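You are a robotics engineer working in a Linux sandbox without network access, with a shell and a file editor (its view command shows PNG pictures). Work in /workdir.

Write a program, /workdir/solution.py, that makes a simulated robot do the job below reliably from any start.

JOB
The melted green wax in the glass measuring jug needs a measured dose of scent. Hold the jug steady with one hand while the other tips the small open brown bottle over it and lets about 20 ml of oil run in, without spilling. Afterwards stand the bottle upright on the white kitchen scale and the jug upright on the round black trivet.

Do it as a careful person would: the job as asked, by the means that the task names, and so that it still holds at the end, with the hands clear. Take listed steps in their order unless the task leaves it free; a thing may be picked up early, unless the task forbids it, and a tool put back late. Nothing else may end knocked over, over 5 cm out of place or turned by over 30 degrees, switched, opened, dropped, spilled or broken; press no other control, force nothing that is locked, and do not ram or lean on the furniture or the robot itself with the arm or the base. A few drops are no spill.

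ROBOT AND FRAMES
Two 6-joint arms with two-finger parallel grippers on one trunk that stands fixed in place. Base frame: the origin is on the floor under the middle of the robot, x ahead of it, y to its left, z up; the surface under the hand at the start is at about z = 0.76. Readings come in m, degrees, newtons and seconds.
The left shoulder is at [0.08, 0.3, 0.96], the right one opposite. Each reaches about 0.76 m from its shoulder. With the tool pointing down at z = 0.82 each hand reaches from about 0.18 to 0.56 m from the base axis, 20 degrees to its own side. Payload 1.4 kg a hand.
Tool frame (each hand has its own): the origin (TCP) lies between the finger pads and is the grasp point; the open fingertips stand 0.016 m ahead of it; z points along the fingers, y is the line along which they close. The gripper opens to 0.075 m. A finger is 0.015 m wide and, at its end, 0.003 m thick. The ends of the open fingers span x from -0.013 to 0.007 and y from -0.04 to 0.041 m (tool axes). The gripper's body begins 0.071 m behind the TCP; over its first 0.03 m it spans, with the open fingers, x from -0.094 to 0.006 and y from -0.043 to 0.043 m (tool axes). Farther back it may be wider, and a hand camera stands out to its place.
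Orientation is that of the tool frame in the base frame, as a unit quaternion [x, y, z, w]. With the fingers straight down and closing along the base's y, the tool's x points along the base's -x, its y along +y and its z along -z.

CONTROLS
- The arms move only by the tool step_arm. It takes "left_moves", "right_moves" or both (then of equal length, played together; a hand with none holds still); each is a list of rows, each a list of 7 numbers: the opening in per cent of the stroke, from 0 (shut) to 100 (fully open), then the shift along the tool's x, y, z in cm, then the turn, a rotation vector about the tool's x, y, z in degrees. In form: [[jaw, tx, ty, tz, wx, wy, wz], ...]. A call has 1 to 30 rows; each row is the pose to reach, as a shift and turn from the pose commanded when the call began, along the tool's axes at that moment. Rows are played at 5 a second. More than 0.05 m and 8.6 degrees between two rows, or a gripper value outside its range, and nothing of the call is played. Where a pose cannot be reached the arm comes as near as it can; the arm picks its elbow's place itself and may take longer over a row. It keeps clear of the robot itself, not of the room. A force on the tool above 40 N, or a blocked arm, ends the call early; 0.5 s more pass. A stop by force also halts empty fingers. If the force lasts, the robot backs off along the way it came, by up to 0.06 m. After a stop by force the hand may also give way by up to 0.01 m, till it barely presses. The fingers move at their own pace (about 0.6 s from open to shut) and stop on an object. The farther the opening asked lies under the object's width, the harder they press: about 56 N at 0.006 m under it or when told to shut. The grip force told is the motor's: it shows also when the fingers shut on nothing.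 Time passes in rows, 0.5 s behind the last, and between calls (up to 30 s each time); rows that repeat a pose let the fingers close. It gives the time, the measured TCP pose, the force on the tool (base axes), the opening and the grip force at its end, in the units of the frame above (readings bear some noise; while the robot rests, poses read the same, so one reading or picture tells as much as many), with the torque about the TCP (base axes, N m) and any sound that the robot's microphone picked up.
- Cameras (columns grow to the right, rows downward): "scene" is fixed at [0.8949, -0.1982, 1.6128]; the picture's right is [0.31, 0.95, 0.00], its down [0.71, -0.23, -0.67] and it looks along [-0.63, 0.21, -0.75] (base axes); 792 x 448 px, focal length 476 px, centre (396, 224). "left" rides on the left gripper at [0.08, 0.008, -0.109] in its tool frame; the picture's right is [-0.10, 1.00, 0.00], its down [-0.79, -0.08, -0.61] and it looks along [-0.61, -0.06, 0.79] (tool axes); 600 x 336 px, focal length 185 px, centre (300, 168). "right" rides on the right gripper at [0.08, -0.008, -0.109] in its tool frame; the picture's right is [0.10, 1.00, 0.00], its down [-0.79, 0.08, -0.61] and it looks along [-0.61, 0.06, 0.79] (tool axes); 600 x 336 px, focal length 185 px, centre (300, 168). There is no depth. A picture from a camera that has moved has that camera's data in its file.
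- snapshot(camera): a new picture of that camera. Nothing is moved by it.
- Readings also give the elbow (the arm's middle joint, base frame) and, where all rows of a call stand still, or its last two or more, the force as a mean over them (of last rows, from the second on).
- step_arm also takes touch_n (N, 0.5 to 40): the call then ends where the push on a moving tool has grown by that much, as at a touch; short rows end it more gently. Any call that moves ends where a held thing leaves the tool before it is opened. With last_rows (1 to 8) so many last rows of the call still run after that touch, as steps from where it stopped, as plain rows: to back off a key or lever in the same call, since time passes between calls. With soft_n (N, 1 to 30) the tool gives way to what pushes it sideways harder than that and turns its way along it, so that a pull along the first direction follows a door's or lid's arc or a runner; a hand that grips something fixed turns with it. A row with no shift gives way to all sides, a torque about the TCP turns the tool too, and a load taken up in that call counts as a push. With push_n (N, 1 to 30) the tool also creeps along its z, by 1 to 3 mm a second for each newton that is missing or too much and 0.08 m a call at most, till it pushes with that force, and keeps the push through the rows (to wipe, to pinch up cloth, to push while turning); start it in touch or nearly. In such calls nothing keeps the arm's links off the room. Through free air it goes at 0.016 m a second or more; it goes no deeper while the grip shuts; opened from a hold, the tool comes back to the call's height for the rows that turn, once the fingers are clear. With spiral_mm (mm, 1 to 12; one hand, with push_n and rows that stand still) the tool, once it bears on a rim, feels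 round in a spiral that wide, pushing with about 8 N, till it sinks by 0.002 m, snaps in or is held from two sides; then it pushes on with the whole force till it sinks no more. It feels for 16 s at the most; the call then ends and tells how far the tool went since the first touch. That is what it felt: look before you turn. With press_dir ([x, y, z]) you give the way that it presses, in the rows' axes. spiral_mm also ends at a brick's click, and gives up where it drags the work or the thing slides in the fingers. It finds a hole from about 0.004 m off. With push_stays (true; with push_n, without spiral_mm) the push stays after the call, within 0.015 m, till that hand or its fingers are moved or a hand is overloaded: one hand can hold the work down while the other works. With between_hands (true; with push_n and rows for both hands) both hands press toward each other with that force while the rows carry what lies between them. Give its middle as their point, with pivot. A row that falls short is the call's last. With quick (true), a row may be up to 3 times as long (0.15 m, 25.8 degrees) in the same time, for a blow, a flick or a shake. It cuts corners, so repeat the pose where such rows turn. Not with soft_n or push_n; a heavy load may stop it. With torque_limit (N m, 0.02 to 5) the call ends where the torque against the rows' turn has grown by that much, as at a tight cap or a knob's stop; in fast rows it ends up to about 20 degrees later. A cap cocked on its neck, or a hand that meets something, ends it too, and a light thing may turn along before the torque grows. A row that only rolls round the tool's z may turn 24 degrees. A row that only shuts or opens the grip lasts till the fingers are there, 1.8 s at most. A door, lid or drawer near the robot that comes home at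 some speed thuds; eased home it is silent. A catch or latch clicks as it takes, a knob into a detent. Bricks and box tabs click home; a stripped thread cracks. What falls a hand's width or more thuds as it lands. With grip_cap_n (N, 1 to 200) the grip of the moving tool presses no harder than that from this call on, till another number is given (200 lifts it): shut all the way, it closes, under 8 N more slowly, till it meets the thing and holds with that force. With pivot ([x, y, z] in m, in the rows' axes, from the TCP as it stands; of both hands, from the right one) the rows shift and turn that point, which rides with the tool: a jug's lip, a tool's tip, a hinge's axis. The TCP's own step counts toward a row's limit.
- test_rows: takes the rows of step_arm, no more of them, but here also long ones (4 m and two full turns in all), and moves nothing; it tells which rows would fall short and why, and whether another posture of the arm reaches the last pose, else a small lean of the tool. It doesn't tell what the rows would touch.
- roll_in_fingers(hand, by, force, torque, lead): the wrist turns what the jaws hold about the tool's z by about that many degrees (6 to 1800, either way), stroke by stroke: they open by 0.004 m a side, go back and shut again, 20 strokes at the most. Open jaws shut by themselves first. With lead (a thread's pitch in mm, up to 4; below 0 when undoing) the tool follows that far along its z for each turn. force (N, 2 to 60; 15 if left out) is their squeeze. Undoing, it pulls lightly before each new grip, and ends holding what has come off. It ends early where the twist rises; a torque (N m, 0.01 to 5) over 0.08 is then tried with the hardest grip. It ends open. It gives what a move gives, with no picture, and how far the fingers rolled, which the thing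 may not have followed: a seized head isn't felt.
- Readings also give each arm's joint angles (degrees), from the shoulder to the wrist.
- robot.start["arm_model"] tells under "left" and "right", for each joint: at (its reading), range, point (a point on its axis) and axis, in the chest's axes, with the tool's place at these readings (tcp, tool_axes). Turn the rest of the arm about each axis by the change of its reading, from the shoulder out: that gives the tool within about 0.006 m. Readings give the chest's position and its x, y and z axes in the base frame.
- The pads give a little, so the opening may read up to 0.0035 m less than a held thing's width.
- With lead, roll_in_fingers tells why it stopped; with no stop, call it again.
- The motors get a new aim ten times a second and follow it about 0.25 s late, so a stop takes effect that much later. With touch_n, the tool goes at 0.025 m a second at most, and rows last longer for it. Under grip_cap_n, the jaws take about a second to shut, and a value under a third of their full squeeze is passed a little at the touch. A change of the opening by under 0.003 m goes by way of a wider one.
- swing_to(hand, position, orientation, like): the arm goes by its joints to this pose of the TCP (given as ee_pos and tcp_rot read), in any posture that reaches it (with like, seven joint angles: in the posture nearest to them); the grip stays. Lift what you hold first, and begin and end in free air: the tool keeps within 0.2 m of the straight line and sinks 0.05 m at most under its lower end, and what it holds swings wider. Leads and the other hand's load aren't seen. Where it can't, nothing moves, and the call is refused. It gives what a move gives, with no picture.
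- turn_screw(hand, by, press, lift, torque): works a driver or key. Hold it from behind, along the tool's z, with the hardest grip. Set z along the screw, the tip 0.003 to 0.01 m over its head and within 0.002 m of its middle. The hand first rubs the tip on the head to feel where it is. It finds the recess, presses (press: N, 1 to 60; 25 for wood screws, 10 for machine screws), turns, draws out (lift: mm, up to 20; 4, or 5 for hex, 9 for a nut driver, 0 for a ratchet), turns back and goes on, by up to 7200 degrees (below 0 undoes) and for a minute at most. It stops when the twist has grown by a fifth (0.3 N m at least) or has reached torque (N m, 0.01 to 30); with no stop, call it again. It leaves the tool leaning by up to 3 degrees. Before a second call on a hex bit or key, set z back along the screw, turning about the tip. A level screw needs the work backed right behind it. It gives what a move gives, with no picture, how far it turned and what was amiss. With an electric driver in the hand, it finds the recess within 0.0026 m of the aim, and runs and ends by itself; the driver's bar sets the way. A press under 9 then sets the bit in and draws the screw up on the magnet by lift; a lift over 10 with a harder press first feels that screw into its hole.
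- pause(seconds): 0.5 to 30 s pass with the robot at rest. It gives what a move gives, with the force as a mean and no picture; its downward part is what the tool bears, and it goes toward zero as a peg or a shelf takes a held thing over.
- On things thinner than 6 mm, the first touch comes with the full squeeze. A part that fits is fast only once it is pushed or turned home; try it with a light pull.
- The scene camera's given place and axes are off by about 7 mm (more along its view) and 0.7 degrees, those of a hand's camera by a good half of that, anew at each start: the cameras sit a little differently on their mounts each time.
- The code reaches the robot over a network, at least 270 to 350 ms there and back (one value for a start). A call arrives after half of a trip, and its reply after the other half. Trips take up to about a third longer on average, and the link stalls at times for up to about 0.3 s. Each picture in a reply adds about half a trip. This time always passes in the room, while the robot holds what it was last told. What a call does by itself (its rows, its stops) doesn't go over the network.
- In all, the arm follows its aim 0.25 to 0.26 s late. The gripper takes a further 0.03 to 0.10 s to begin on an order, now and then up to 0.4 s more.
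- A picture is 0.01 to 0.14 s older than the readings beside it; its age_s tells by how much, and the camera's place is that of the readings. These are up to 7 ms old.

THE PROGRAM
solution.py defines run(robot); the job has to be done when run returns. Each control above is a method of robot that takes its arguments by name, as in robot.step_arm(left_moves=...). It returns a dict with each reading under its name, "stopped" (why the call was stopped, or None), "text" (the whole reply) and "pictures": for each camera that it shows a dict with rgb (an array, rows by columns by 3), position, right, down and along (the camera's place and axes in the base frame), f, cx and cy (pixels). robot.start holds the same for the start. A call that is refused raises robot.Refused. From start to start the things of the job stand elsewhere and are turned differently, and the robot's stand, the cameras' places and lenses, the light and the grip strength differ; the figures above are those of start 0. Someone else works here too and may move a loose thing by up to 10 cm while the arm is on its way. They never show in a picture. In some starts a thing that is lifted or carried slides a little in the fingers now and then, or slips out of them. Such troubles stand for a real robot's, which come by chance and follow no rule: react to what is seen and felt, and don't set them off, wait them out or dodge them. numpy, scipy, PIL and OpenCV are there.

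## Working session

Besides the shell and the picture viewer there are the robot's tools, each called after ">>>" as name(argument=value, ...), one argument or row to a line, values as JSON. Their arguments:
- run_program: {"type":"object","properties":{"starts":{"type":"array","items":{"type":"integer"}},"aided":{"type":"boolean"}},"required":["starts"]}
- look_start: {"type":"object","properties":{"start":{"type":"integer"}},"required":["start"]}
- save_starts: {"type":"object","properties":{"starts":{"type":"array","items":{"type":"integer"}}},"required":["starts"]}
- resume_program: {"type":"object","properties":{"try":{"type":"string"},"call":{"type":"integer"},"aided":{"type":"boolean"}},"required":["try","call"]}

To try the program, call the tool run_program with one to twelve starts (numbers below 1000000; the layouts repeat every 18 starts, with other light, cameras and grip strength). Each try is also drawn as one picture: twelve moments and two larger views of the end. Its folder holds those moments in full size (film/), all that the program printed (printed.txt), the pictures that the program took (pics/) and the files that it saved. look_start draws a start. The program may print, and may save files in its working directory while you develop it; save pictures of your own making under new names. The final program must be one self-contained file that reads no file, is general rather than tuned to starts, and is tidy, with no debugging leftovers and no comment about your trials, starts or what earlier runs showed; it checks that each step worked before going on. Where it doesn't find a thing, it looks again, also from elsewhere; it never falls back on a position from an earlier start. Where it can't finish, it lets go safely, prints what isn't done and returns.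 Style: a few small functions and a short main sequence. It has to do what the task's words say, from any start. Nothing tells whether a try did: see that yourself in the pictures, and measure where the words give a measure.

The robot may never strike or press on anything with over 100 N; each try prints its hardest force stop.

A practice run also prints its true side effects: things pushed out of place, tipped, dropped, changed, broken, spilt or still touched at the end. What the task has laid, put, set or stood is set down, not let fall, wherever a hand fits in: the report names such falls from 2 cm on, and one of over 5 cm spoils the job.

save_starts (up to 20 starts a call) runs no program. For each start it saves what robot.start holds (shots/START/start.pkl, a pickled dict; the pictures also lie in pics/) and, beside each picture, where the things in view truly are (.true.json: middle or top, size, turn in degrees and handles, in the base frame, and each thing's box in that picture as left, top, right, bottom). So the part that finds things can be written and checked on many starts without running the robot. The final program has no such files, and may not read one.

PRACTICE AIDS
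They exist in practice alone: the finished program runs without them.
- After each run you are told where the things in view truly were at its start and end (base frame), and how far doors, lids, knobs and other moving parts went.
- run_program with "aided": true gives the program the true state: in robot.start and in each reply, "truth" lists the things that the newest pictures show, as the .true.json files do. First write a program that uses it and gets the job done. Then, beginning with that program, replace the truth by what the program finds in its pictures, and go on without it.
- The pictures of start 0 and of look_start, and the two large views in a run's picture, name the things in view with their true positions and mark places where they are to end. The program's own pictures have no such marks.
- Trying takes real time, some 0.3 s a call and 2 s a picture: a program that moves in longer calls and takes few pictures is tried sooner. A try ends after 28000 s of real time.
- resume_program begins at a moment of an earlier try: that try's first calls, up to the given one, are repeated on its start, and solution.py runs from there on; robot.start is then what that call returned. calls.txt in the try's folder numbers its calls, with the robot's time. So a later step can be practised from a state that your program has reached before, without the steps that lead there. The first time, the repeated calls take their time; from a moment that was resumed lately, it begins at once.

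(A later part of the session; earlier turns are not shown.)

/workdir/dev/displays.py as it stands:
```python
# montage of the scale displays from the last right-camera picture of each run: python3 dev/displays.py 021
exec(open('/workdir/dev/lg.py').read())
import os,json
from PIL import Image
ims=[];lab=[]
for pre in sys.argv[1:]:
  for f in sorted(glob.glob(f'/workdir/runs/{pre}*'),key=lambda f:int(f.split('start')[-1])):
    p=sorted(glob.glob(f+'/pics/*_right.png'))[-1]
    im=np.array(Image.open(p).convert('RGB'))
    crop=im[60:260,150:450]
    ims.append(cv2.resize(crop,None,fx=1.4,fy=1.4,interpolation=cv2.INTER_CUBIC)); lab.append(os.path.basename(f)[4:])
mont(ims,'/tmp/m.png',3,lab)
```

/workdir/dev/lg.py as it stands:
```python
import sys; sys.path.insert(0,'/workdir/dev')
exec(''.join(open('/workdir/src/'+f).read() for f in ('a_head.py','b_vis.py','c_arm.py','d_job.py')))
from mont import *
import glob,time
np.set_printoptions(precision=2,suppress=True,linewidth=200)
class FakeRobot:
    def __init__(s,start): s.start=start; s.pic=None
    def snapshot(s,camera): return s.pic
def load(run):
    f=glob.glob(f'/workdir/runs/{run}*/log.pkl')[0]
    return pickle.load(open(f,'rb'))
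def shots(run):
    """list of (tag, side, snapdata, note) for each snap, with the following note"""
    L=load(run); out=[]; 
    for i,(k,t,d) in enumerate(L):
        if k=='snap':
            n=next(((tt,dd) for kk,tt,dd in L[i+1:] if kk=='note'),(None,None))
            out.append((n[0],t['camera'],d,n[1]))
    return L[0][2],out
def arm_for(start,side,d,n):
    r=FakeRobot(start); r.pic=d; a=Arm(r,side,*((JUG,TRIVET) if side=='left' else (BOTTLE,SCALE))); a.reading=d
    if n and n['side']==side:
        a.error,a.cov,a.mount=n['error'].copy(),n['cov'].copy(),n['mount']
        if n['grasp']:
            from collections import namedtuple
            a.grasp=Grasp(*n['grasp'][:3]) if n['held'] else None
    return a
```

View /tmp/m.png

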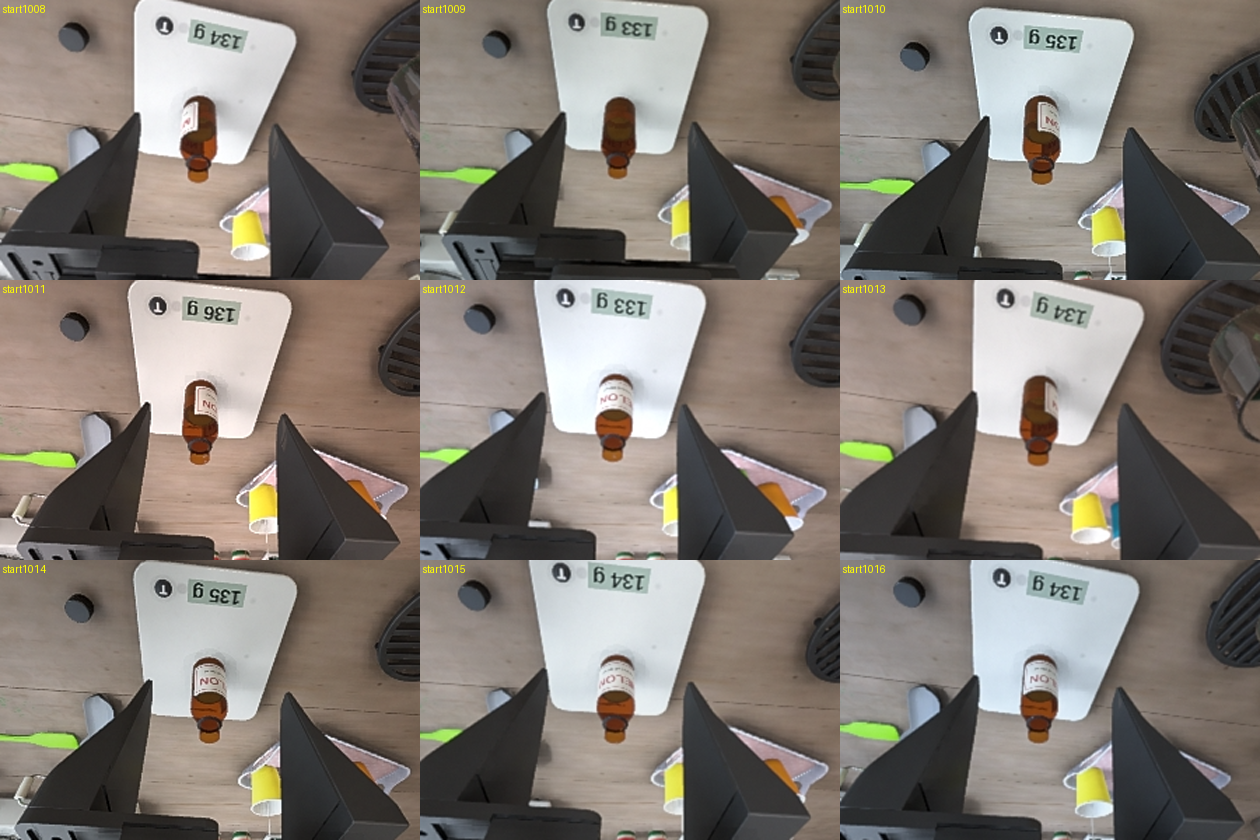

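>>> run_program(
  starts=[1017,1018,1019,1020,1021,1022,1023,1024,1025],
)

```text
start 1017: the program ran to its end; ended at 393 s after 268 calls; force stops 0; side effects: none; picture: runs/022_start1017/film.png
truly, at the start (base frame, m): glass measuring jug middle [0.473, 0.207, 0.809], turned -54.0 degrees; fragrance oil bottle middle [0.528, 0.076, 0.816], turned 5.0 degrees; kitchen scale pan top [0.498, -0.2, 0.778], turned -90.0 degrees; trivet top [0.384, 0.005, 0.778], turned 94.0 degrees; kitchen scale tare button middle [0.394, -0.255, 0.779], slid to -0.0 (shut 0.0, open 0.002); lid middle [0.43, -0.35, 0.768], turned -90.0 degrees; kitchen scale middle [0.48, -0.2, 0.769], turned -90.0 degrees; candle lighter middle [0.345, -0.57, 0.774], turned -90.0 degrees; lighter button middle [0.345, -0.543, 0.79], slid to -0.0 (shut 0.0, open 0.004); sponge middle [0.425, -0.58, 0.776]; trivet middle [0.384, 0.005, 0.769], turned 94.0 degrees; spoon rest middle [0.675, -0.37, 0.774], turned -6.0 degrees; silicone spatula middle [0.69, -0.525, 0.764], turned -90.0 degrees; craft stick middle [0.67, 0.535, 0.761], turned -92.0 degrees; candle wick middle [0.668, 0.034, 0.828]; wicked paper cup middle [0.737, 0.134, 0.804], turned -10.0 degrees
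truly, at the end (base frame, m): glass measuring jug middle [0.385, 0.026, 0.827], turned -106.0 degrees; fragrance oil bottle middle [0.49, -0.204, 0.834], turned -21.0 degrees; kitchen scale pan top [0.498, -0.2, 0.778], turned -90.0 degrees; kitchen scale tare button middle [0.394, -0.255, 0.779], slid to -0.0 (shut 0.0, open 0.002); kitchen scale middle [0.48, -0.2, 0.769], turned -90.0 degrees; trivet middle [0.384, 0.005, 0.769], turned 94.0 degrees; lid middle [0.43, -0.35, 0.768], turned -90.0 degrees; candle lighter middle [0.345, -0.57, 0.774], turned -90.0 degrees; lighter button middle [0.345, -0.543, 0.79], slid to -0.0 (shut 0.0, open 0.004); candle wick middle [0.668, 0.034, 0.828]; spoon rest middle [0.675, -0.37, 0.774], turned -6.0 degrees; sponge middle [0.425, -0.58, 0.776]; wicked paper cup middle [0.696, 0.042, 0.804], turned -50.0 degrees; candle wick middle [0.748, 0.106, 0.836]; wicked paper cup middle [0.767, -0.049, 0.804], turned -65.0 degrees
truly, parts that move: kitchen scale tare button slides from 0 (shut) to 2 (open) mm: -0 at the start, -0 to -0 on the way, -0 at the end; lighter button slides from 0 (shut) to 4 (open) mm: -0 at the start, -0 to -0 on the way, -0 at the end

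start 1018: the program ran to its end; ended at 481 s after 325 calls; force stops 0; side effects: none; picture: runs/022_start1018/film.png
truly, at the start (base frame, m): glass measuring jug middle [0.411, 0.253, 0.809], turned -142.0 degrees; fragrance oil bottle middle [0.468, 0.027, 0.816], turned 125.0 degrees; kitchen scale pan top [0.448, -0.25, 0.778], turned -90.0 degrees; trivet top [0.345, 0.02, 0.778], turned -90.0 degrees; kitchen scale tare button middle [0.344, -0.305, 0.779], slid to -0.0 (shut 0.0, open 0.002); kitchen scale middle [0.43, -0.25, 0.769], turned -90.0 degrees; lid middle [0.38, -0.4, 0.768], turned -90.0 degrees; spoon rest middle [0.625, -0.42, 0.774], turned -6.0 degrees; trivet middle [0.345, 0.02, 0.769], turned -90.0 degrees; candle lighter middle [0.295, -0.62, 0.774], turned -90.0 degrees; craft stick middle [0.62, 0.485, 0.761], turned -92.0 degrees; craft stick middle [0.632, 0.474, 0.761], turned -91.0 degrees; lighter button middle [0.295, -0.593, 0.79], slid to -0.0 (shut 0.0, open 0.004); craft stick middle [0.662, 0.469, 0.761], turned -88.0 degrees; craft stick middle [0.647, 0.491, 0.761], turned -90.0 degrees; sponge middle [0.375, -0.63, 0.776]
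truly, at the end (base frame, m): glass measuring jug middle [0.353, 0.038, 0.827], turned -107.0 degrees; fragrance oil bottle middle [0.441, -0.253, 0.834], turned 84.0 degrees; kitchen scale pan top [0.448, -0.25, 0.778], turned -90.0 degrees; trivet top [0.345, 0.02, 0.778], turned -90.0 degrees; kitchen scale tare button middle [0.344, -0.305, 0.779], slid to -0.0 (shut 0.0, open 0.002); kitchen scale middle [0.43, -0.25, 0.769], turned -90.0 degrees; trivet middle [0.345, 0.02, 0.769], turned -90.0 degrees; lid middle [0.38, -0.4, 0.768], turned -90.0 degrees; candle lighter middle [0.295, -0.62, 0.774], turned -90.0 degrees; candle wick middle [0.618, -0.016, 0.828]; lighter button middle [0.295, -0.593, 0.79], slid to -0.0 (shut 0.0, open 0.004); spoon rest middle [0.625, -0.42, 0.774], turned -6.0 degrees; wicked paper cup middle [0.646, -0.008, 0.804], turned -50.0 degrees; sponge middle [0.375, -0.63, 0.776]; wicked paper cup middle [0.687, 0.084, 0.804], turned -10.0 degrees; wicked paper cup middle [0.717, -0.099, 0.804], turned -65.0 degrees
truly, parts that move: kitchen scale tare button slides from 0 (shut) to 2 (open) mm: -0 at the start, -0 to -0 on the way, -0 at the end; lighter button slides from 0 (shut) to 4 (open) mm: -0 at the start, -0 to -0 on the way, -0 at the end
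Trouble: the bottle slipped in the fingers

start 1019: the program ran to its end; ended at 464 s after 312 calls; force stops 0; side effects: none; picture: runs/022_start1019/film.png
truly, at the start (base frame, m): glass measuring jug middle [0.453, 0.213, 0.809], turned -81.0 degrees; fragrance oil bottle middle [0.424, -0.11, 0.816], turned -116.0 degrees; kitchen scale pan top [0.498, -0.25, 0.778], turned -90.0 degrees; trivet top [0.461, 0.021, 0.778], turned -6.0 degrees; kitchen scale tare button middle [0.394, -0.305, 0.779], slid to -0.0 (shut 0.0, open 0.002); kitchen scale middle [0.48, -0.25, 0.769], turned -90.0 degrees; lid middle [0.43, -0.4, 0.768], turned -90.0 degrees; candle lighter middle [0.345, -0.62, 0.774], turned -90.0 degrees; trivet middle [0.461, 0.021, 0.769], turned -6.0 degrees; lighter button middle [0.345, -0.593, 0.79], slid to -0.0 (shut 0.0, open 0.004); spoon rest middle [0.675, -0.42, 0.774], turned -6.0 degrees; sponge middle [0.425, -0.63, 0.776]; craft stick middle [0.67, 0.485, 0.761], turned -92.0 degrees; craft stick middle [0.682, 0.474, 0.761], turned -91.0 degrees; craft stick middle [0.697, 0.491, 0.761], turned -90.0 degrees; craft stick middle [0.712, 0.469, 0.761], turned -88.0 degrees
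truly, at the end (base frame, m): glass measuring jug middle [0.47, 0.019, 0.827], turned -98.0 degrees; fragrance oil bottle middle [0.493, -0.25, 0.834], turned -128.0 degrees; kitchen scale pan top [0.498, -0.25, 0.778], turned -90.0 degrees; kitchen scale tare button middle [0.394, -0.305, 0.779], slid to -0.0 (shut 0.0, open 0.002); kitchen scale middle [0.48, -0.25, 0.769], turned -90.0 degrees; trivet middle [0.461, 0.021, 0.769], turned -6.0 degrees; lid middle [0.43, -0.4, 0.768], turned -90.0 degrees; candle wick middle [0.668, -0.016, 0.828]; wicked paper cup middle [0.696, -0.008, 0.804], turned -50.0 degrees; candle lighter middle [0.345, -0.62, 0.774], turned -90.0 degrees; lighter button middle [0.345, -0.593, 0.79], slid to -0.0 (shut 0.0, open 0.004); wicked paper cup middle [0.737, 0.084, 0.804], turned -10.0 degrees; spoon rest middle [0.675, -0.42, 0.774], turned -6.0 degrees; polka dot tray middle [0.753, 0.021, 0.78], turned -112.0 degrees; sponge middle [0.425, -0.63, 0.776]; wicked paper cup middle [0.783, -0.009, 0.804], turned 35.0 degrees
truly, parts that move: kitchen scale tare button slides from 0 (shut) to 2 (open) mm: -0 at the start, -0 to -0 on the way, -0 at the end; lighter button slides from 0 (shut) to 4 (open) mm: -0 at the start, -0 to -0 on the way, -0 at the end
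Trouble: the jug slipped in the fingers

start 1020: the program ran to its end; ended at 473 s after 339 calls; force stops 0; side effects: none; picture: runs/022_start1020/film.png
truly, at the start (base frame, m): glass measuring jug middle [0.526, 0.315, 0.809], turned -148.0 degrees; fragrance oil bottle middle [0.537, 0.007, 0.816], turned -148.0 degrees; kitchen scale pan top [0.498, -0.25, 0.778], turned -90.0 degrees; trivet top [0.375, -0.026, 0.778], turned 77.0 degrees; kitchen scale tare button middle [0.394, -0.305, 0.779], slid to -0.0 (shut 0.0, open 0.002); kitchen scale middle [0.48, -0.25, 0.769], turned -90.0 degrees; lid middle [0.43, -0.4, 0.768], turned -90.0 degrees; spoon middle [0.42, 0.67, 0.769], turned 5.0 degrees; candle lighter middle [0.345, -0.62, 0.774], turned -90.0 degrees; trivet middle [0.375, -0.026, 0.769], turned 77.0 degrees; lighter button middle [0.345, -0.593, 0.79], slid to -0.0 (shut 0.0, open 0.004); spoon rest middle [0.675, -0.42, 0.774], turned -6.0 degrees; sponge middle [0.425, -0.63, 0.776]; craft stick middle [0.67, 0.485, 0.761], turned -92.0 degrees; candle wick middle [0.668, -0.016, 0.828]; craft stick middle [0.682, 0.474, 0.761], turned -91.0 degrees
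truly, at the end (base frame, m): glass measuring jug middle [0.391, -0.021, 0.827], turned -108.0 degrees; fragrance oil bottle middle [0.493, -0.251, 0.834], turned -176.0 degrees; kitchen scale pan top [0.498, -0.25, 0.778], turned -90.0 degrees; kitchen scale tare button middle [0.394, -0.305, 0.779], slid to -0.0 (shut 0.0, open 0.002); kitchen scale middle [0.48, -0.25, 0.769], turned -90.0 degrees; trivet middle [0.375, -0.026, 0.769], turned 77.0 degrees; lid middle [0.43, -0.4, 0.768], turned -90.0 degrees; candle lighter middle [0.345, -0.62, 0.774], turned -90.0 degrees; lighter button middle [0.345, -0.593, 0.79], slid to -0.0 (shut 0.0, open 0.004); candle wick middle [0.668, -0.016, 0.828]; spoon rest middle [0.675, -0.42, 0.774], turned -6.0 degrees; sponge middle [0.425, -0.63, 0.776]; wicked paper cup middle [0.696, -0.008, 0.804], turned -50.0 degrees; wicked paper cup middle [0.767, -0.099, 0.804], turned -65.0 degrees; candle wick middle [0.748, 0.056, 0.836]
truly, parts that move: kitchen scale tare button slides from 0 (shut) to 2 (open) mm: -0 at the start, -0 to -0 on the way, -0 at the end; lighter button slides from 0 (shut) to 4 (open) mm: -0 at the start, -0 to -0 on the way, -0 at the end

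start 1021: the program ran to its end; ended at 359 s after 263 calls; force stops 0; side effects: none; picture: runs/022_start1021/film.png
truly, at the start (base frame, m): glass measuring jug middle [0.494, 0.182, 0.809], turned 175.0 degrees; fragrance oil bottle middle [0.517, -0.036, 0.816], turned -29.0 degrees; kitchen scale pan top [0.498, -0.2, 0.778], turned -90.0 degrees; trivet top [0.379, 0.03, 0.778], turned 6.0 degrees; kitchen scale tare button middle [0.394, -0.255, 0.779], slid to -0.0 (shut 0.0, open 0.002); lid middle [0.43, -0.35, 0.768], turned -90.0 degrees; kitchen scale middle [0.48, -0.2, 0.769], turned -90.0 degrees; candle lighter middle [0.345, -0.57, 0.774], turned -90.0 degrees; lighter button middle [0.345, -0.543, 0.79], slid to -0.0 (shut 0.0, open 0.004); trivet middle [0.379, 0.03, 0.769], turned 6.0 degrees; sponge middle [0.425, -0.58, 0.776]; spoon rest middle [0.675, -0.37, 0.774], turned -6.0 degrees; craft stick middle [0.67, 0.535, 0.761], turned -92.0 degrees; craft stick middle [0.682, 0.524, 0.761], turned -91.0 degrees; silicone spatula middle [0.69, -0.525, 0.764], turned -90.0 degrees; candle wick middle [0.668, 0.034, 0.828]
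truly, at the end (base frame, m): glass measuring jug middle [0.391, 0.045, 0.827], turned -103.0 degrees; fragrance oil bottle middle [0.5, -0.203, 0.834], turned -33.0 degrees; kitchen scale pan top [0.498, -0.2, 0.778], turned -90.0 degrees; trivet top [0.379, 0.03, 0.778], turned 6.0 degrees; kitchen scale tare button middle [0.394, -0.255, 0.779], slid to -0.0 (shut 0.0, open 0.002); kitchen scale middle [0.48, -0.2, 0.769], turned -90.0 degrees; trivet middle [0.379, 0.03, 0.769], turned 6.0 degrees; lid middle [0.43, -0.35, 0.768], turned -90.0 degrees; candle lighter middle [0.345, -0.57, 0.774], turned -90.0 degrees; lighter button middle [0.345, -0.543, 0.79], slid to -0.0 (shut 0.0, open 0.004); spoon rest middle [0.675, -0.37, 0.774], turned -6.0 degrees; sponge middle [0.425, -0.58, 0.776]; candle wick middle [0.668, 0.034, 0.828]; wicked paper cup middle [0.696, 0.042, 0.804], turned -50.0 degrees; wicked paper cup middle [0.767, -0.049, 0.804], turned -65.0 degrees
truly, parts that move: kitchen scale tare button slides from 0 (shut) to 2 (open) mm: -0 at the start, -0 to -0 on the way, -0 at the end; lighter button slides from 0 (shut) to 4 (open) mm: -0 at the start, -0 to -0 on the way, -0 at the end

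start 1022: the program ran to its end; ended at 724 s after 464 calls; force stops 0; side effects: none; picture: runs/022_start1022/film.png
truly, at the start (base frame, m): glass measuring jug middle [0.433, 0.244, 0.809], turned 174.0 degrees; fragrance oil bottle middle [0.45, -0.123, 0.816], turned -161.0 degrees; kitchen scale pan top [0.498, -0.25, 0.778], turned -90.0 degrees; trivet top [0.457, 0.019, 0.778], turned 150.0 degrees; kitchen scale tare button middle [0.394, -0.305, 0.779], slid to -0.0 (shut 0.0, open 0.002); kitchen scale middle [0.48, -0.25, 0.769], turned -90.0 degrees; lid middle [0.43, -0.4, 0.768], turned -90.0 degrees; candle lighter middle [0.345, -0.62, 0.774], turned -90.0 degrees; lighter button middle [0.345, -0.593, 0.79], slid to -0.0 (shut 0.0, open 0.004); trivet middle [0.457, 0.019, 0.769], turned 150.0 degrees; spoon rest middle [0.675, -0.42, 0.774], turned -6.0 degrees; sponge middle [0.425, -0.63, 0.776]; craft stick middle [0.67, 0.485, 0.761], turned -92.0 degrees; craft stick middle [0.682, 0.474, 0.761], turned -91.0 degrees; craft stick middle [0.697, 0.491, 0.761], turned -90.0 degrees; craft stick middle [0.712, 0.469, 0.761], turned -88.0 degrees
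truly, at the end (base frame, m): glass measuring jug middle [0.466, 0.032, 0.827], turned -102.0 degrees; fragrance oil bottle middle [0.495, -0.249, 0.834], turned -178.0 degrees; kitchen scale pan top [0.498, -0.25, 0.778], turned -90.0 degrees; trivet top [0.457, 0.019, 0.778], turned 150.0 degrees; kitchen scale tare button middle [0.394, -0.305, 0.779], slid to -0.0 (shut 0.0, open 0.002); trivet middle [0.457, 0.019, 0.769], turned 150.0 degrees; kitchen scale middle [0.48, -0.25, 0.769], turned -90.0 degrees; lid middle [0.43, -0.4, 0.768], turned -90.0 degrees; candle wick middle [0.668, -0.016, 0.828]; wicked paper cup middle [0.696, -0.008, 0.804], turned -50.0 degrees; candle wick middle [0.748, 0.056, 0.836]; wicked paper cup middle [0.737, 0.084, 0.804], turned -10.0 degrees; candle lighter middle [0.345, -0.62, 0.774], turned -90.0 degrees; lighter button middle [0.345, -0.593, 0.79], slid to -0.0 (shut 0.0, open 0.004); polka dot tray middle [0.753, 0.021, 0.78], turned -112.0 degrees; candle wick middle [0.798, 0.019, 0.84]
truly, parts that move: kitchen scale tare button slides from 0 (shut) to 2 (open) mm: -0 at the start, -0 to -0 on the way, -0 at the end; lighter button slides from 0 (shut) to 4 (open) mm: -0 at the start, -0 to -0 on the way, -0 at the end
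Trouble: the jug slipped in the fingers
Trouble: cannot see the jug's handle

start 1023: the program ran to its end; ended at 394 s after 288 calls; force stops 0; side effects: none; picture: runs/022_start1023/film.png
truly, at the start (base frame, m): glass measuring jug middle [0.483, 0.333, 0.809], turned -132.0 degrees; fragrance oil bottle middle [0.531, -0.067, 0.816], turned 122.0 degrees; kitchen scale pan top [0.498, -0.2, 0.778], turned -90.0 degrees; trivet top [0.383, 0.05, 0.778], turned -177.0 degrees; kitchen scale tare button middle [0.394, -0.255, 0.779], slid to -0.0 (shut 0.0, open 0.002); lid middle [0.43, -0.35, 0.768], turned -90.0 degrees; kitchen scale middle [0.48, -0.2, 0.769], turned -90.0 degrees; spoon middle [0.42, 0.72, 0.769], turned 5.0 degrees; candle lighter middle [0.345, -0.57, 0.774], turned -90.0 degrees; lighter button middle [0.345, -0.543, 0.79], slid to -0.0 (shut 0.0, open 0.004); sponge middle [0.425, -0.58, 0.776]; spoon rest middle [0.675, -0.37, 0.774], turned -6.0 degrees; trivet middle [0.383, 0.05, 0.769], turned -177.0 degrees; silicone spatula middle [0.69, -0.525, 0.764], turned -90.0 degrees; craft stick middle [0.67, 0.535, 0.761], turned -92.0 degrees; craft stick middle [0.682, 0.524, 0.761], turned -91.0 degrees
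truly, at the end (base frame, m): glass measuring jug middle [0.386, 0.074, 0.827], turned -100.0 degrees; fragrance oil bottle middle [0.501, -0.196, 0.834], turned 106.0 degrees; kitchen scale pan top [0.498, -0.2, 0.778], turned -90.0 degrees; trivet top [0.383, 0.05, 0.778], turned -177.0 degrees; kitchen scale tare button middle [0.394, -0.255, 0.779], slid to -0.0 (shut 0.0, open 0.002); kitchen scale middle [0.48, -0.2, 0.769], turned -90.0 degrees; trivet middle [0.383, 0.05, 0.769], turned -177.0 degrees; lid middle [0.43, -0.35, 0.768], turned -90.0 degrees; candle lighter middle [0.345, -0.57, 0.774], turned -90.0 degrees; lighter button middle [0.345, -0.543, 0.79], slid to -0.0 (shut 0.0, open 0.004); spoon rest middle [0.675, -0.37, 0.774], turned -6.0 degrees; candle wick middle [0.668, 0.034, 0.828]; sponge middle [0.425, -0.58, 0.776]; wicked paper cup middle [0.696, 0.042, 0.804], turned -50.0 degrees; wicked paper cup middle [0.767, -0.049, 0.804], turned -65.0 degrees
truly, parts that move: kitchen scale tare button slides from 0 (shut) to 2 (open) mm: -0 at the start, -0 to -0 on the way, -0 at the end; lighter button slides from 0 (shut) to 4 (open) mm: -0 at the start, -0 to -0 on the way, -0 at the end

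start 1024: the program ran to its end; ended at 464 s after 318 calls; force stops 0; side effects: none; picture: runs/022_start1024/film.png
truly, at the start (base frame, m): glass measuring jug middle [0.428, 0.231, 0.809], turned 129.0 degrees; fragrance oil bottle middle [0.524, 0.013, 0.816], turned 104.0 degrees; kitchen scale pan top [0.498, -0.25, 0.778], turned -90.0 degrees; trivet top [0.376, 0.025, 0.778], turned 170.0 degrees; kitchen scale tare button middle [0.394, -0.305, 0.779], slid to -0.0 (shut 0.0, open 0.002); kitchen scale middle [0.48, -0.25, 0.769], turned -90.0 degrees; lid middle [0.43, -0.4, 0.768], turned -90.0 degrees; trivet middle [0.376, 0.025, 0.769], turned 170.0 degrees; candle lighter middle [0.345, -0.62, 0.774], turned -90.0 degrees; lighter button middle [0.345, -0.593, 0.79], slid to -0.0 (shut 0.0, open 0.004); spoon rest middle [0.675, -0.42, 0.774], turned -6.0 degrees; sponge middle [0.425, -0.63, 0.776]; craft stick middle [0.712, 0.469, 0.761], turned -88.0 degrees; spoon middle [0.42, 0.67, 0.769], turned 5.0 degrees; candle wick middle [0.668, -0.016, 0.828]; silicone spatula middle [0.69, -0.575, 0.764], turned -90.0 degrees
truly, at the end (base frame, m): glass measuring jug middle [0.387, 0.035, 0.827], turned -103.0 degrees; fragrance oil bottle middle [0.496, -0.254, 0.834], turned 81.0 degrees; kitchen scale pan top [0.498, -0.25, 0.778], turned -90.0 degrees; trivet top [0.376, 0.025, 0.778], turned 171.0 degrees; kitchen scale tare button middle [0.394, -0.305, 0.779], slid to -0.0 (shut 0.0, open 0.002); kitchen scale middle [0.48, -0.25, 0.769], turned -90.0 degrees; trivet middle [0.376, 0.025, 0.769], turned 171.0 degrees; lid middle [0.43, -0.4, 0.768], turned -90.0 degrees; candle lighter middle [0.345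, -0.62, 0.774], turned -90.0 degrees; lighter button middle [0.345, -0.593, 0.79], slid to -0.0 (shut 0.0, open 0.004); spoon rest middle [0.675, -0.42, 0.774], turned -6.0 degrees; candle wick middle [0.668, -0.016, 0.828]; sponge middle [0.425, -0.63, 0.776]; wicked paper cup middle [0.696, -0.008, 0.804], turned -50.0 degrees; wicked paper cup middle [0.767, -0.099, 0.804], turned -65.0 degrees
truly, parts that move: kitchen scale tare button slides from 0 (shut) to 2 (open) mm: -0 at the start, -0 to -0 on the way, -0 at the end; lighter button slides from 0 (shut) to 4 (open) mm: -0 at the start, -0 to -0 on the way, -0 at the end

start 1025: the program ran to its end; ended at 535 s after 359 calls; force stops 0; side effects: none; picture: runs/022_start1025/film.png
truly, at the start (base frame, m): glass measuring jug middle [0.451, 0.247, 0.809], turned 138.0 degrees; fragrance oil bottle middle [0.451, -0.112, 0.816], turned -55.0 degrees; kitchen scale pan top [0.548, -0.25, 0.778], turned -90.0 degrees; trivet top [0.519, 0.068, 0.778], turned -94.0 degrees; kitchen scale tare button middle [0.444, -0.305, 0.779], slid to -0.0 (shut 0.0, open 0.002); lid middle [0.48, -0.4, 0.768], turned -90.0 degrees; kitchen scale middle [0.53, -0.25, 0.769], turned -90.0 degrees; trivet middle [0.519, 0.068, 0.769], turned -94.0 degrees; candle lighter middle [0.395, -0.62, 0.774], turned -90.0 degrees; lighter button middle [0.395, -0.593, 0.79], slid to -0.0 (shut 0.0, open 0.004); sponge middle [0.475, -0.63, 0.776]; spoon rest middle [0.725, -0.42, 0.774], turned -6.0 degrees; craft stick middle [0.72, 0.485, 0.761], turned -92.0 degrees; craft stick middle [0.732, 0.474, 0.761], turned -91.0 degrees; spoon middle [0.47, 0.67, 0.769], turned 5.0 degrees; craft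 stick middle [0.747, 0.491, 0.761], turned -90.0 degrees
truly, at the end (base frame, m): glass measuring jug middle [0.523, 0.087, 0.827], turned -93.0 degrees; fragrance oil bottle middle [0.548, -0.253, 0.834], turned -38.0 degrees; kitchen scale pan top [0.548, -0.25, 0.778], turned -90.0 degrees; trivet top [0.519, 0.068, 0.778], turned -93.0 degrees; kitchen scale tare button middle [0.444, -0.305, 0.779], slid to -0.0 (shut 0.0, open 0.002); trivet middle [0.519, 0.068, 0.769], turned -93.0 degrees; kitchen scale middle [0.53, -0.25, 0.769], turned -90.0 degrees; lid middle [0.48, -0.4, 0.768], turned -90.0 degrees; candle wick middle [0.718, -0.016, 0.828]; wicked paper cup middle [0.746, -0.008, 0.804], turned -50.0 degrees; candle wick middle [0.798, 0.056, 0.836]; wicked paper cup middle [0.787, 0.084, 0.804], turned -10.0 degrees; candle lighter middle [0.395, -0.62, 0.774], turned -90.0 degrees; lighter button middle [0.395, -0.593, 0.79], slid to -0.0 (shut 0.0, open 0.004); spoon rest middle [0.725, -0.42, 0.774], turned -6.0 degrees; polka dot tray middle [0.803, 0.021, 0.78], turned -112.0 degrees
truly, parts that move: kitchen scale tare button slides from 0 (shut) to 2 (open) mm: -0 at the start, -0 to -0 on the way, -0 at the end; lighter button slides from 0 (shut) to 4 (open) mm: -0 at the start, -0 to -0 on the way, -0 at the end
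Trouble: the bottle slipped in the fingers
Trouble: the bottle slipped in the fingers
```

```bash
cd /workdir; python3 dev/displays.py 022; for d in runs/022_start10*; do cmp $d/solution.py solution.py; done; echo same
```

```text
same
```

View /tmp/m.png

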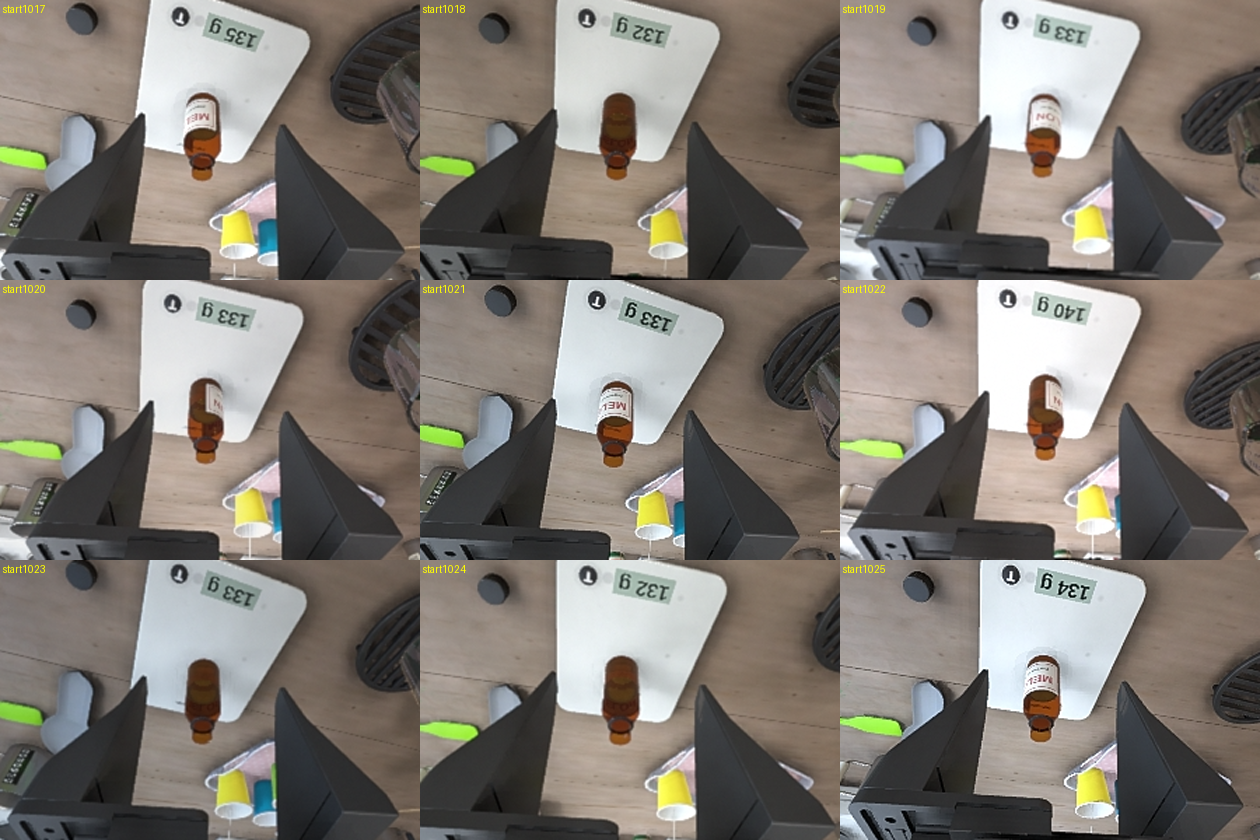

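View /workdir/runs/022_start1022/film.png

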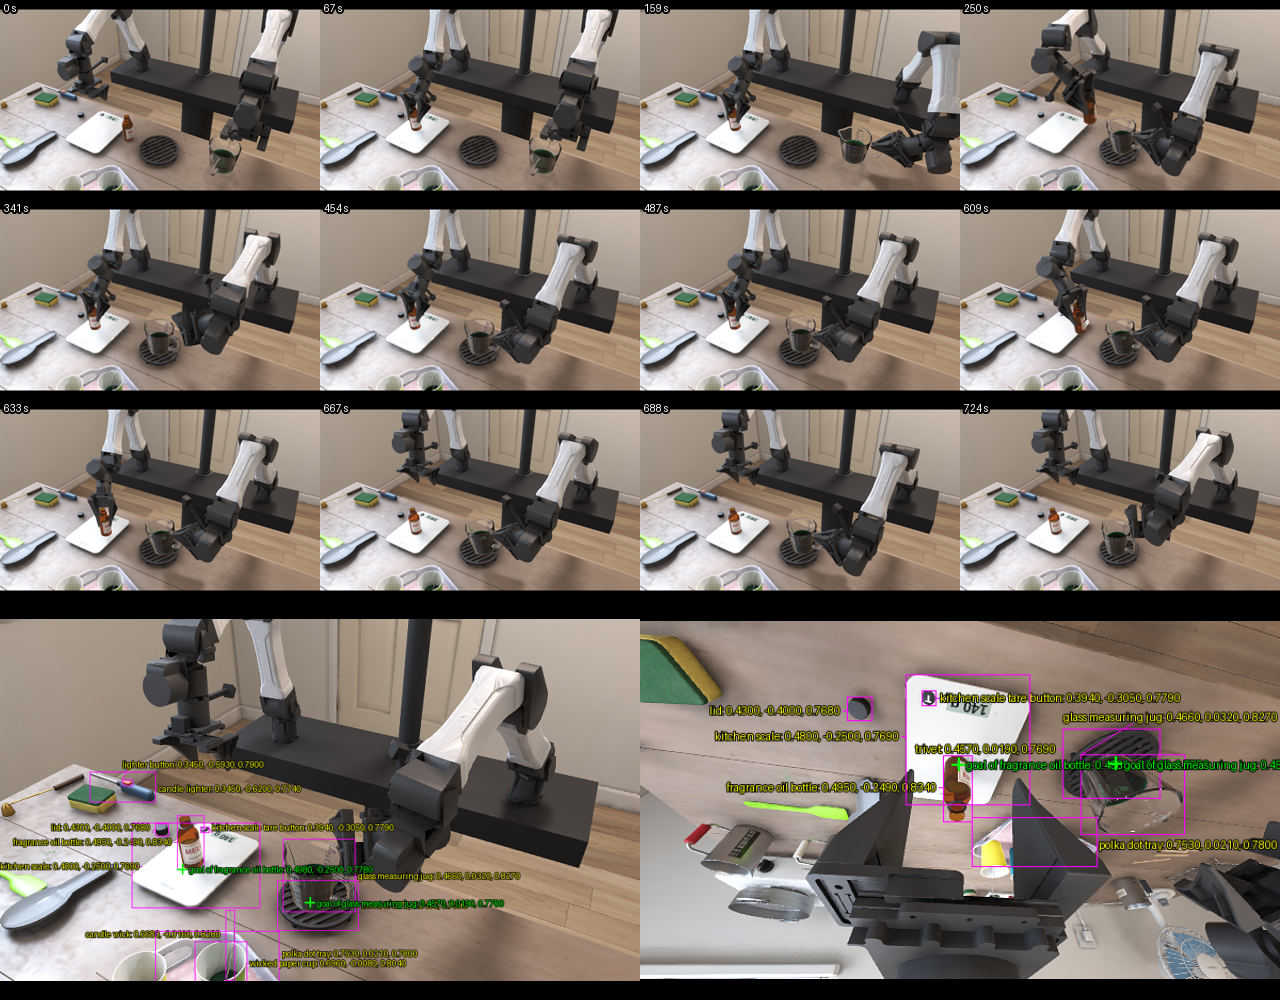

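```bash
cd /workdir; sed -n 293,550p solution.py
```

```text
        unknown = solution.x
    shares = [np.sum((np.abs(miss) < 1) & (weights > 0.5)) / max(len(miss), 40)
              for miss, (*_, weights) in zip(misses(unknown), found)]
    return apply(unknown), shares, unknown[:6], np.linalg.inv(solution.jac.T @ solution.jac)[:6, :6]


# ---------------------------------------------------------------- moving

CAMERA = np.array([0.08, 0, -0.109])  # in the tool frame
HOVER, STRIDE = 0.015, 0.03           # loads travel this low and in steps this short, so that a slip does no harm

Grasp = namedtuple('Grasp', 'offset axes width')  # the held thing's foot and axes in the tool frame, the grip's width


def bottle_slid(view, guess, grasp):
    """The grasp that a view in the bottle's frame shows, where that fits it clearly better than the known one."""
    offset, inner, width = grasp
    guess, pads = guess * [0, 0, 1, 0], -offset @ inner
    fixed, free = (np.diag(spread) ** 2 / 1e6 for spread in ([1, 1, 0.5, 10, 10, 1], [8, 2, 8, 20, 200, 1]))  # mm, mrad
    _, (unmoved,), _, _ = fit(copy(view), [(BOTTLE, np.zeros(4))], np.zeros(4), (2, 2), fixed, pads)
    _, (moved,), error, _ = fit(view, [(BOTTLE, guess)], np.zeros(4), (7, 5, 3, 2, 2), free, pads)
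    slide, turned = (guess[:3] - error[:3]) * [1, 0, 1], inner @ turn([0, 1, 0], -np.degrees(error[4]))
    if moved < max(SURE, unmoved + (0.2 if abs(slide[2]) < 0.008 else 0)):
        return grasp
    return Grasp(turned @ (slide - pads), turned, width)


def jug_swung(view, guess, grasp):
    """The grasp that a view in the jug's frame shows: it may have swung down between the pads."""
    offset, inner, width = grasp
    (slide,), (share,), _, _ = fit(view, [(JUG, guess)], [0.006, 0.003, 0.006, 0], (7, 5, 3, 2, 2))
    foot, seen, angles = offset @ inner, view.project(slide[:3] + WAX_HEIGHT * UP), np.arange(-45, 0, 0.5)
    swung = view.project(np.array([turn([0, 1, 0], angle) @ (foot + WAX_HEIGHT * UP) - foot for angle in angles]))
    angle = angles[np.linalg.norm(swung - seen, axis=1).argmin()]
    if share < SURE or angle > -3.5:
        return grasp
    turned = inner @ turn([0, 1, 0], angle)
    return Grasp(turned @ foot, turned, width)


class Arm:
    """One arm with its camera. Its poses are true ones: the readings corrected by what the pictures showed.

    The correction has twelve numbers with a covariance: an offset for each joint, and a further shift and
    turn of the hand. Each picture of things that stand level on the table improves them.
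    """

    def __init__(self, robot, side, load, stand):
        self.robot, self.side, self.load, self.stand, self.reading = robot, side, load, stand, robot.start
        self.jaw, self.mount, self.grasp, self.seen = 100, np.zeros(3), None, {}
        self.scene_offset, self.poured = None, 0  # the scene camera's error at the stand; ml let out so far
        model, joints = robot.start['arm_model'][side], [0, 1, 3, 4, 5, 6]
        chest = np.array(robot.start['chest position'])
        self.home, self.limits, self.axes = (np.array(model[key], float)[joints] for key in ('at', 'range', 'axis'))
        self.pivots = np.array(model['point'])[joints] + chest
        self.tool = np.array(model['tcp']) + chest, Rotation.from_matrix(np.transpose(model['tool_axes'])).as_matrix()
        self.error = np.zeros(12)
        self.cov = np.diag(np.r_[np.radians([1, 1, 1.2, 4, 2, 2.5]), [0.004] * 3, np.radians([0.5] * 3)] ** 2)

    def forward(self, angles):
        """The tool's position and axes at these joint angles, and the Jacobian."""
        rotation, shift, lines = np.eye(3), np.zeros(3), []
        for axis, pivot, angle in zip(self.axes, self.pivots, angles - self.home):
            lines.append((rotation @ axis, rotation @ pivot + shift))
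            step = turn(axis, angle)
            rotation, shift = rotation @ step, shift + rotation @ (pivot - step @ pivot)
        position, (axes, pivots) = rotation @ self.tool[0] + shift, np.swapaxes(lines, 0, 1)
        return position, rotation @ self.tool[1], np.vstack([np.cross(axes, position - pivots).T, axes.T])

    def solve(self, position, axes):
        """Joint angles for a pose and their least distance from a limit (negative: out of reach)."""
        angles, weight = self.home.copy(), np.repeat([1, 0.2], 3)
        for _ in range(50):
            at, facing, jacobian = self.forward(angles)
            miss = weight * np.r_[position - at, Rotation.from_matrix(axes @ facing.T).as_rotvec()]
            if np.linalg.norm(miss) < 5e-4:
                angles = wrapped(angles - self.limits.mean(1)) + self.limits.mean(1)
                return angles, np.min([angles - self.limits[:, 0], self.limits[:, 1] - angles])
            jacobian *= weight[:, None]
            step = np.degrees(jacobian.T @ np.linalg.solve(jacobian @ jacobian.T + 1e-4 * np.eye(6), miss))
            angles += step * min(1, 20 / np.abs(step).max())
            angles[2] = np.clip(angles[2], *self.limits[2])
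        return angles, -np.inf

    def margin(self, *poses):
        return min(self.solve(*pose)[1] for pose in poses)

    def bearing(self, place):
        """The direction from the shoulder to a place."""
        return azimuth_of(place[:3] - self.pivots[0])

    def effect(self, angles=None):
        """The matrix that turns the twelve error numbers into the hand's shift and turn."""
        angles = np.delete(self.reading[self.side + '_joint angles'], 2) if angles is None else angles
        jacobian = self.forward(angles)[2]
        jacobian[:3] -= self.forward(self.home)[2][:3]
        return np.hstack([jacobian, np.eye(6)])

    def read_pose(self):
        position, quaternion = self.reading[self.side + '_ee_pos'], self.reading[self.side + '_tcp_rot']
        return np.array(position), Rotation.from_quat(quaternion).as_matrix()

    def pose(self):
        (position, axes), error = self.read_pose(), self.effect() @ self.error
        return position + error[:3], Rotation.from_rotvec(error[3:]).as_matrix() @ axes

    @property
    def width(self):
        return self.reading[self.side + '_grip_width']

    def play(self, rows, **options):
        moves = [[self.jaw, *map(float, row)] for row in rows]
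        self.reading = self.robot.step_arm(**{self.side + '_moves': moves}, **options)
        if self.grasp and self.width < self.grasp.width - 0.005:
            raise Slipped(self)
        if self.reading['stopped']:
            raise Trouble(f"the {self.side} arm was stopped: {self.reading['stopped']}")

    def follow(self, poses, speed=0.15):
        """Go smoothly through the poses, at about that many metres a second."""
        path = [self.read_pose()]
        for position, axes in poses:
            error = self.effect(self.solve(position, axes)[0]) @ self.error
            path.append((position - error[:3], Rotation.from_rotvec(-error[3:]).as_matrix() @ axes))
        positions, turns = np.array([pose[0] for pose in path]), Rotation.from_matrix([pose[1] for pose in path])
        shifts, angles = np.linalg.norm(np.diff(positions, axis=0), axis=1), (turns[1:] * turns[:-1].inv()).magnitude()
        run = np.r_[0, np.cumsum(np.maximum(shifts, 0.25 * angles) + 1e-6)]
        count = int(np.ceil(run[-1] / speed * 5 * np.pi / 2)) + 1
        marks = np.minimum(run[-1] * (1 - np.cos(np.linspace(0, np.pi, count + 1))) / 2, run[-1])
        positions, turns = np.stack([np.interp(marks, run, x) for x in positions.T], 1), Slerp(run, turns)(marks)
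        for first in range(0, count, 30):
            rest, back = slice(first + 1, first + 31), turns[first].inv()
            self.play(np.c_[100 * back.apply(positions[rest] - positions[first]),
                            (back * turns[rest]).as_rotvec(degrees=True)])
        self.cov[6:, 6:] += np.diag(np.repeat([0.005, 0.012], 3) ** 2) * run[-1]

    def move(self, position, axes, within=0.006, speed=0.15):
        """Go to a pose, and make up for what the soft joints leave undone."""
        for _ in range(5):
            self.follow([(position, axes)], speed)
            at, facing = self.pose()
            if max(np.linalg.norm(at - position), 0.12 * Rotation.from_matrix(axes @ facing.T).magnitude()) < within:
                break

    def rise(self, height):
        """Go straight up to that height of the tool, if it is lower."""
        position, axes = self.pose()
        if position[2] < height:
            self.move(np.r_[position[:2], height], axes, within=0.012)

    def grip(self, jaw):
        self.jaw, self.grasp = jaw, None
        self.play(np.zeros((4, 6)), grip_cap_n=70)

    def view(self):
        """A new picture, with its camera where it is thought to be and the gripper masked."""
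        view = View(self.robot.snapshot(camera=self.side)['pictures'][self.side], rows=222)
        position, axes = self.read_pose()
        view.at += axes @ self.mount
        for side in (1, -1):
            view.hide((FINGER + [0, (self.width - 0.075) / 2, 0]) * [1, side, 1] @ axes.T + position)
        view.shift(self.effect() @ self.error, position)
        return view

    def find_mount(self):
        """Find where the camera really sits on the hand from the open fingertips, against two backgrounds."""
        view, (position, axes) = View(self.robot.snapshot(camera=self.side)['pictures'][self.side]), self.read_pose()
        view.rgb = np.maximum(view.rgb, self.robot.start['pictures'][self.side]['rgb'])
        view.at, view.axes = (view.at - position) @ axes, view.axes @ axes
        shifts = grid(np.zeros(4), x=(0.008, 0.001), y=(0.008, 0.001), z=(0.016, 0.004))
        shifts[:, :3] = shifts[:, :3] @ view.axes
        guess = shifts[view.scores(FINGERTIPS, shifts).argmax()]
        (shift,), (share,), _, _ = fit(view, [(FINGERTIPS, guess)], [0.005, 0.005, 0.005, 0], (4, 3, 2, 2))
        if share > SURE:
            self.mount = -shift[:3]

    def surface(self, places, margin=0.0):
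        """The height of what lies under the places or within the margin of them: table, trivet or scale."""
        trivet, scale = (self.seen.get(name, np.full(4, 9.0)) for name in ('trivet', 'scale'))
        over_scale = np.abs((places - scale)[..., :3] @ turn(UP, scale[3])[:, :2]) < np.add((0.11, 0.085), margin)
        return TABLE + STAND_HEIGHT * (over_scale.all(-1) | (apart(places, trivet) < 0.075 + margin))

    def locate(self, view, guesses, span_x, span_y=None):
        """Find things near their guessed places, and learn the arm's error from them."""
        effect, (position, axes), camera = self.effect(), self.pose(), (view.at, view.axes)
        before, step = effect @ self.cov @ effect.T, 0.004 if span_x < 0.1 else 0.006
        if self.grasp:
            body = JUG_FOOT if self.load is JUG else BOTTLE.parts[0]
            view.hide((body @ self.grasp.axes.T + self.grasp.offset) @ axes.T + position)

        def fitted(sightings):
            view.at, view.axes = camera
            return fit(view, sightings, [0.05, 0.05, 0, 8], (7, 5, 3, 2, 2), before, position)

        found = []
        for thing, guess in guesses:
            view.at, view.axes = camera
            places = grid(guess, x=(span_x, step), y=(span_y or span_x, step))
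            if thing.width:
                places[:, 2] = np.maximum(guess[2], self.surface(places))
            peaks = list(view.peaks(thing, places))
            found += islice(((thing, peak) for peak in peaks if fitted([(thing, peak)])[1][0] > SURE), 1)
        while found:
            places, shares, error, after = fitted(found)
            if min(shares) > SURE:
                gain = self.cov @ effect.T @ np.linalg.inv(before)
                self.error, self.cov = self.error + gain @ error, self.cov - gain @ (before - after) @ gain.T
                found = {thing.name: place for (thing, _), place in zip(found, places)}
                self.seen |= found
                return found
            found.pop(np.argmin(shares))
        return {}

    def watch_stand(self):
        """Keep up with the scale or trivet, should it be moved, by what the scene camera shows of it."""
        view, known = View(self.robot.snapshot(camera='scene')['pictures']['scene']), self.seen[self.stand.name]
        expected = known - (0 if self.scene_offset is None else self.scene_offset)

        def sighting(guess):
            (place,), (share,), _, _ = fit(view, [(self.stand, guess)], [0.015, 0.015, 0, 8], (5, 3, 2, 2))
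            return share - 0.15 * (apart(place, expected) > 0.025), place

        share, place = sighting(expected)
        if share < 0.7:
            others = map(sighting, view.peaks(self.stand, grid(expected, x=(0.13, 0.006), y=(0.13, 0.006))))
            share, place = max([(share, place), *others], key=lambda found: found[0])
        if share > SURE:
            if self.scene_offset is None:
                self.scene_offset = (known - place) * (apart(known, place) < 0.045)
            if apart(place + self.scene_offset, known) > 0.025:
                self.seen[self.stand.name] = place + self.scene_offset

    def take(self, place):
        """Shut the fingers on the load that stands at that place; the pads centre it and set it square."""
        self.grip(0)
        if abs(self.width - self.load.width) > 0.005:
            raise Trouble(f"the fingers missed the {self.load.name}")
        position, axes = self.pose()
        up, side = UP @ axes * [1, 0, 1], np.sign(toward(place[3] + 90) @ axes) * [0, 1, 0]
        up /= np.linalg.norm(up)
        self.grasp = Grasp((place[:3] - position) @ axes * [1, 0, 1], np.c_[np.cross(side, up), side, up], self.width)

    def check_grip(self):
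        """See how far the load has slid, and allow for it. Returns the view in the load's own frame."""
        self.play(np.zeros((1, 6)))
        view, (position, axes), (offset, inner, _) = self.view(), self.pose(), self.grasp
        view.at, view.axes = ((view.at - position) @ axes - offset) @ inner, view.axes @ axes @ inner
        places = grid([0, 0, -0.02, 0], x=(0.024, 0.004), z=(0.04, 0.002))
        guess = places[view.scores(self.load, places).argmax()]
        offset, inner, _ = self.grasp = (jug_swung if self.load is JUG else bottle_slid)(view, guess, self.grasp)
        if np.linalg.norm(offset @ inner + self.load.grip) > 0.014 or not 40 < np.degrees(np.arccos(-inner[2, 2])) < 62:
            raise Slipped(self)
        return view

    def place_of_held(self):
        position, axes = self.pose()
        return np.r_[position + axes @ self.grasp.offset, azimuth_of(axes @ self.grasp.axes[:, 0])]
```

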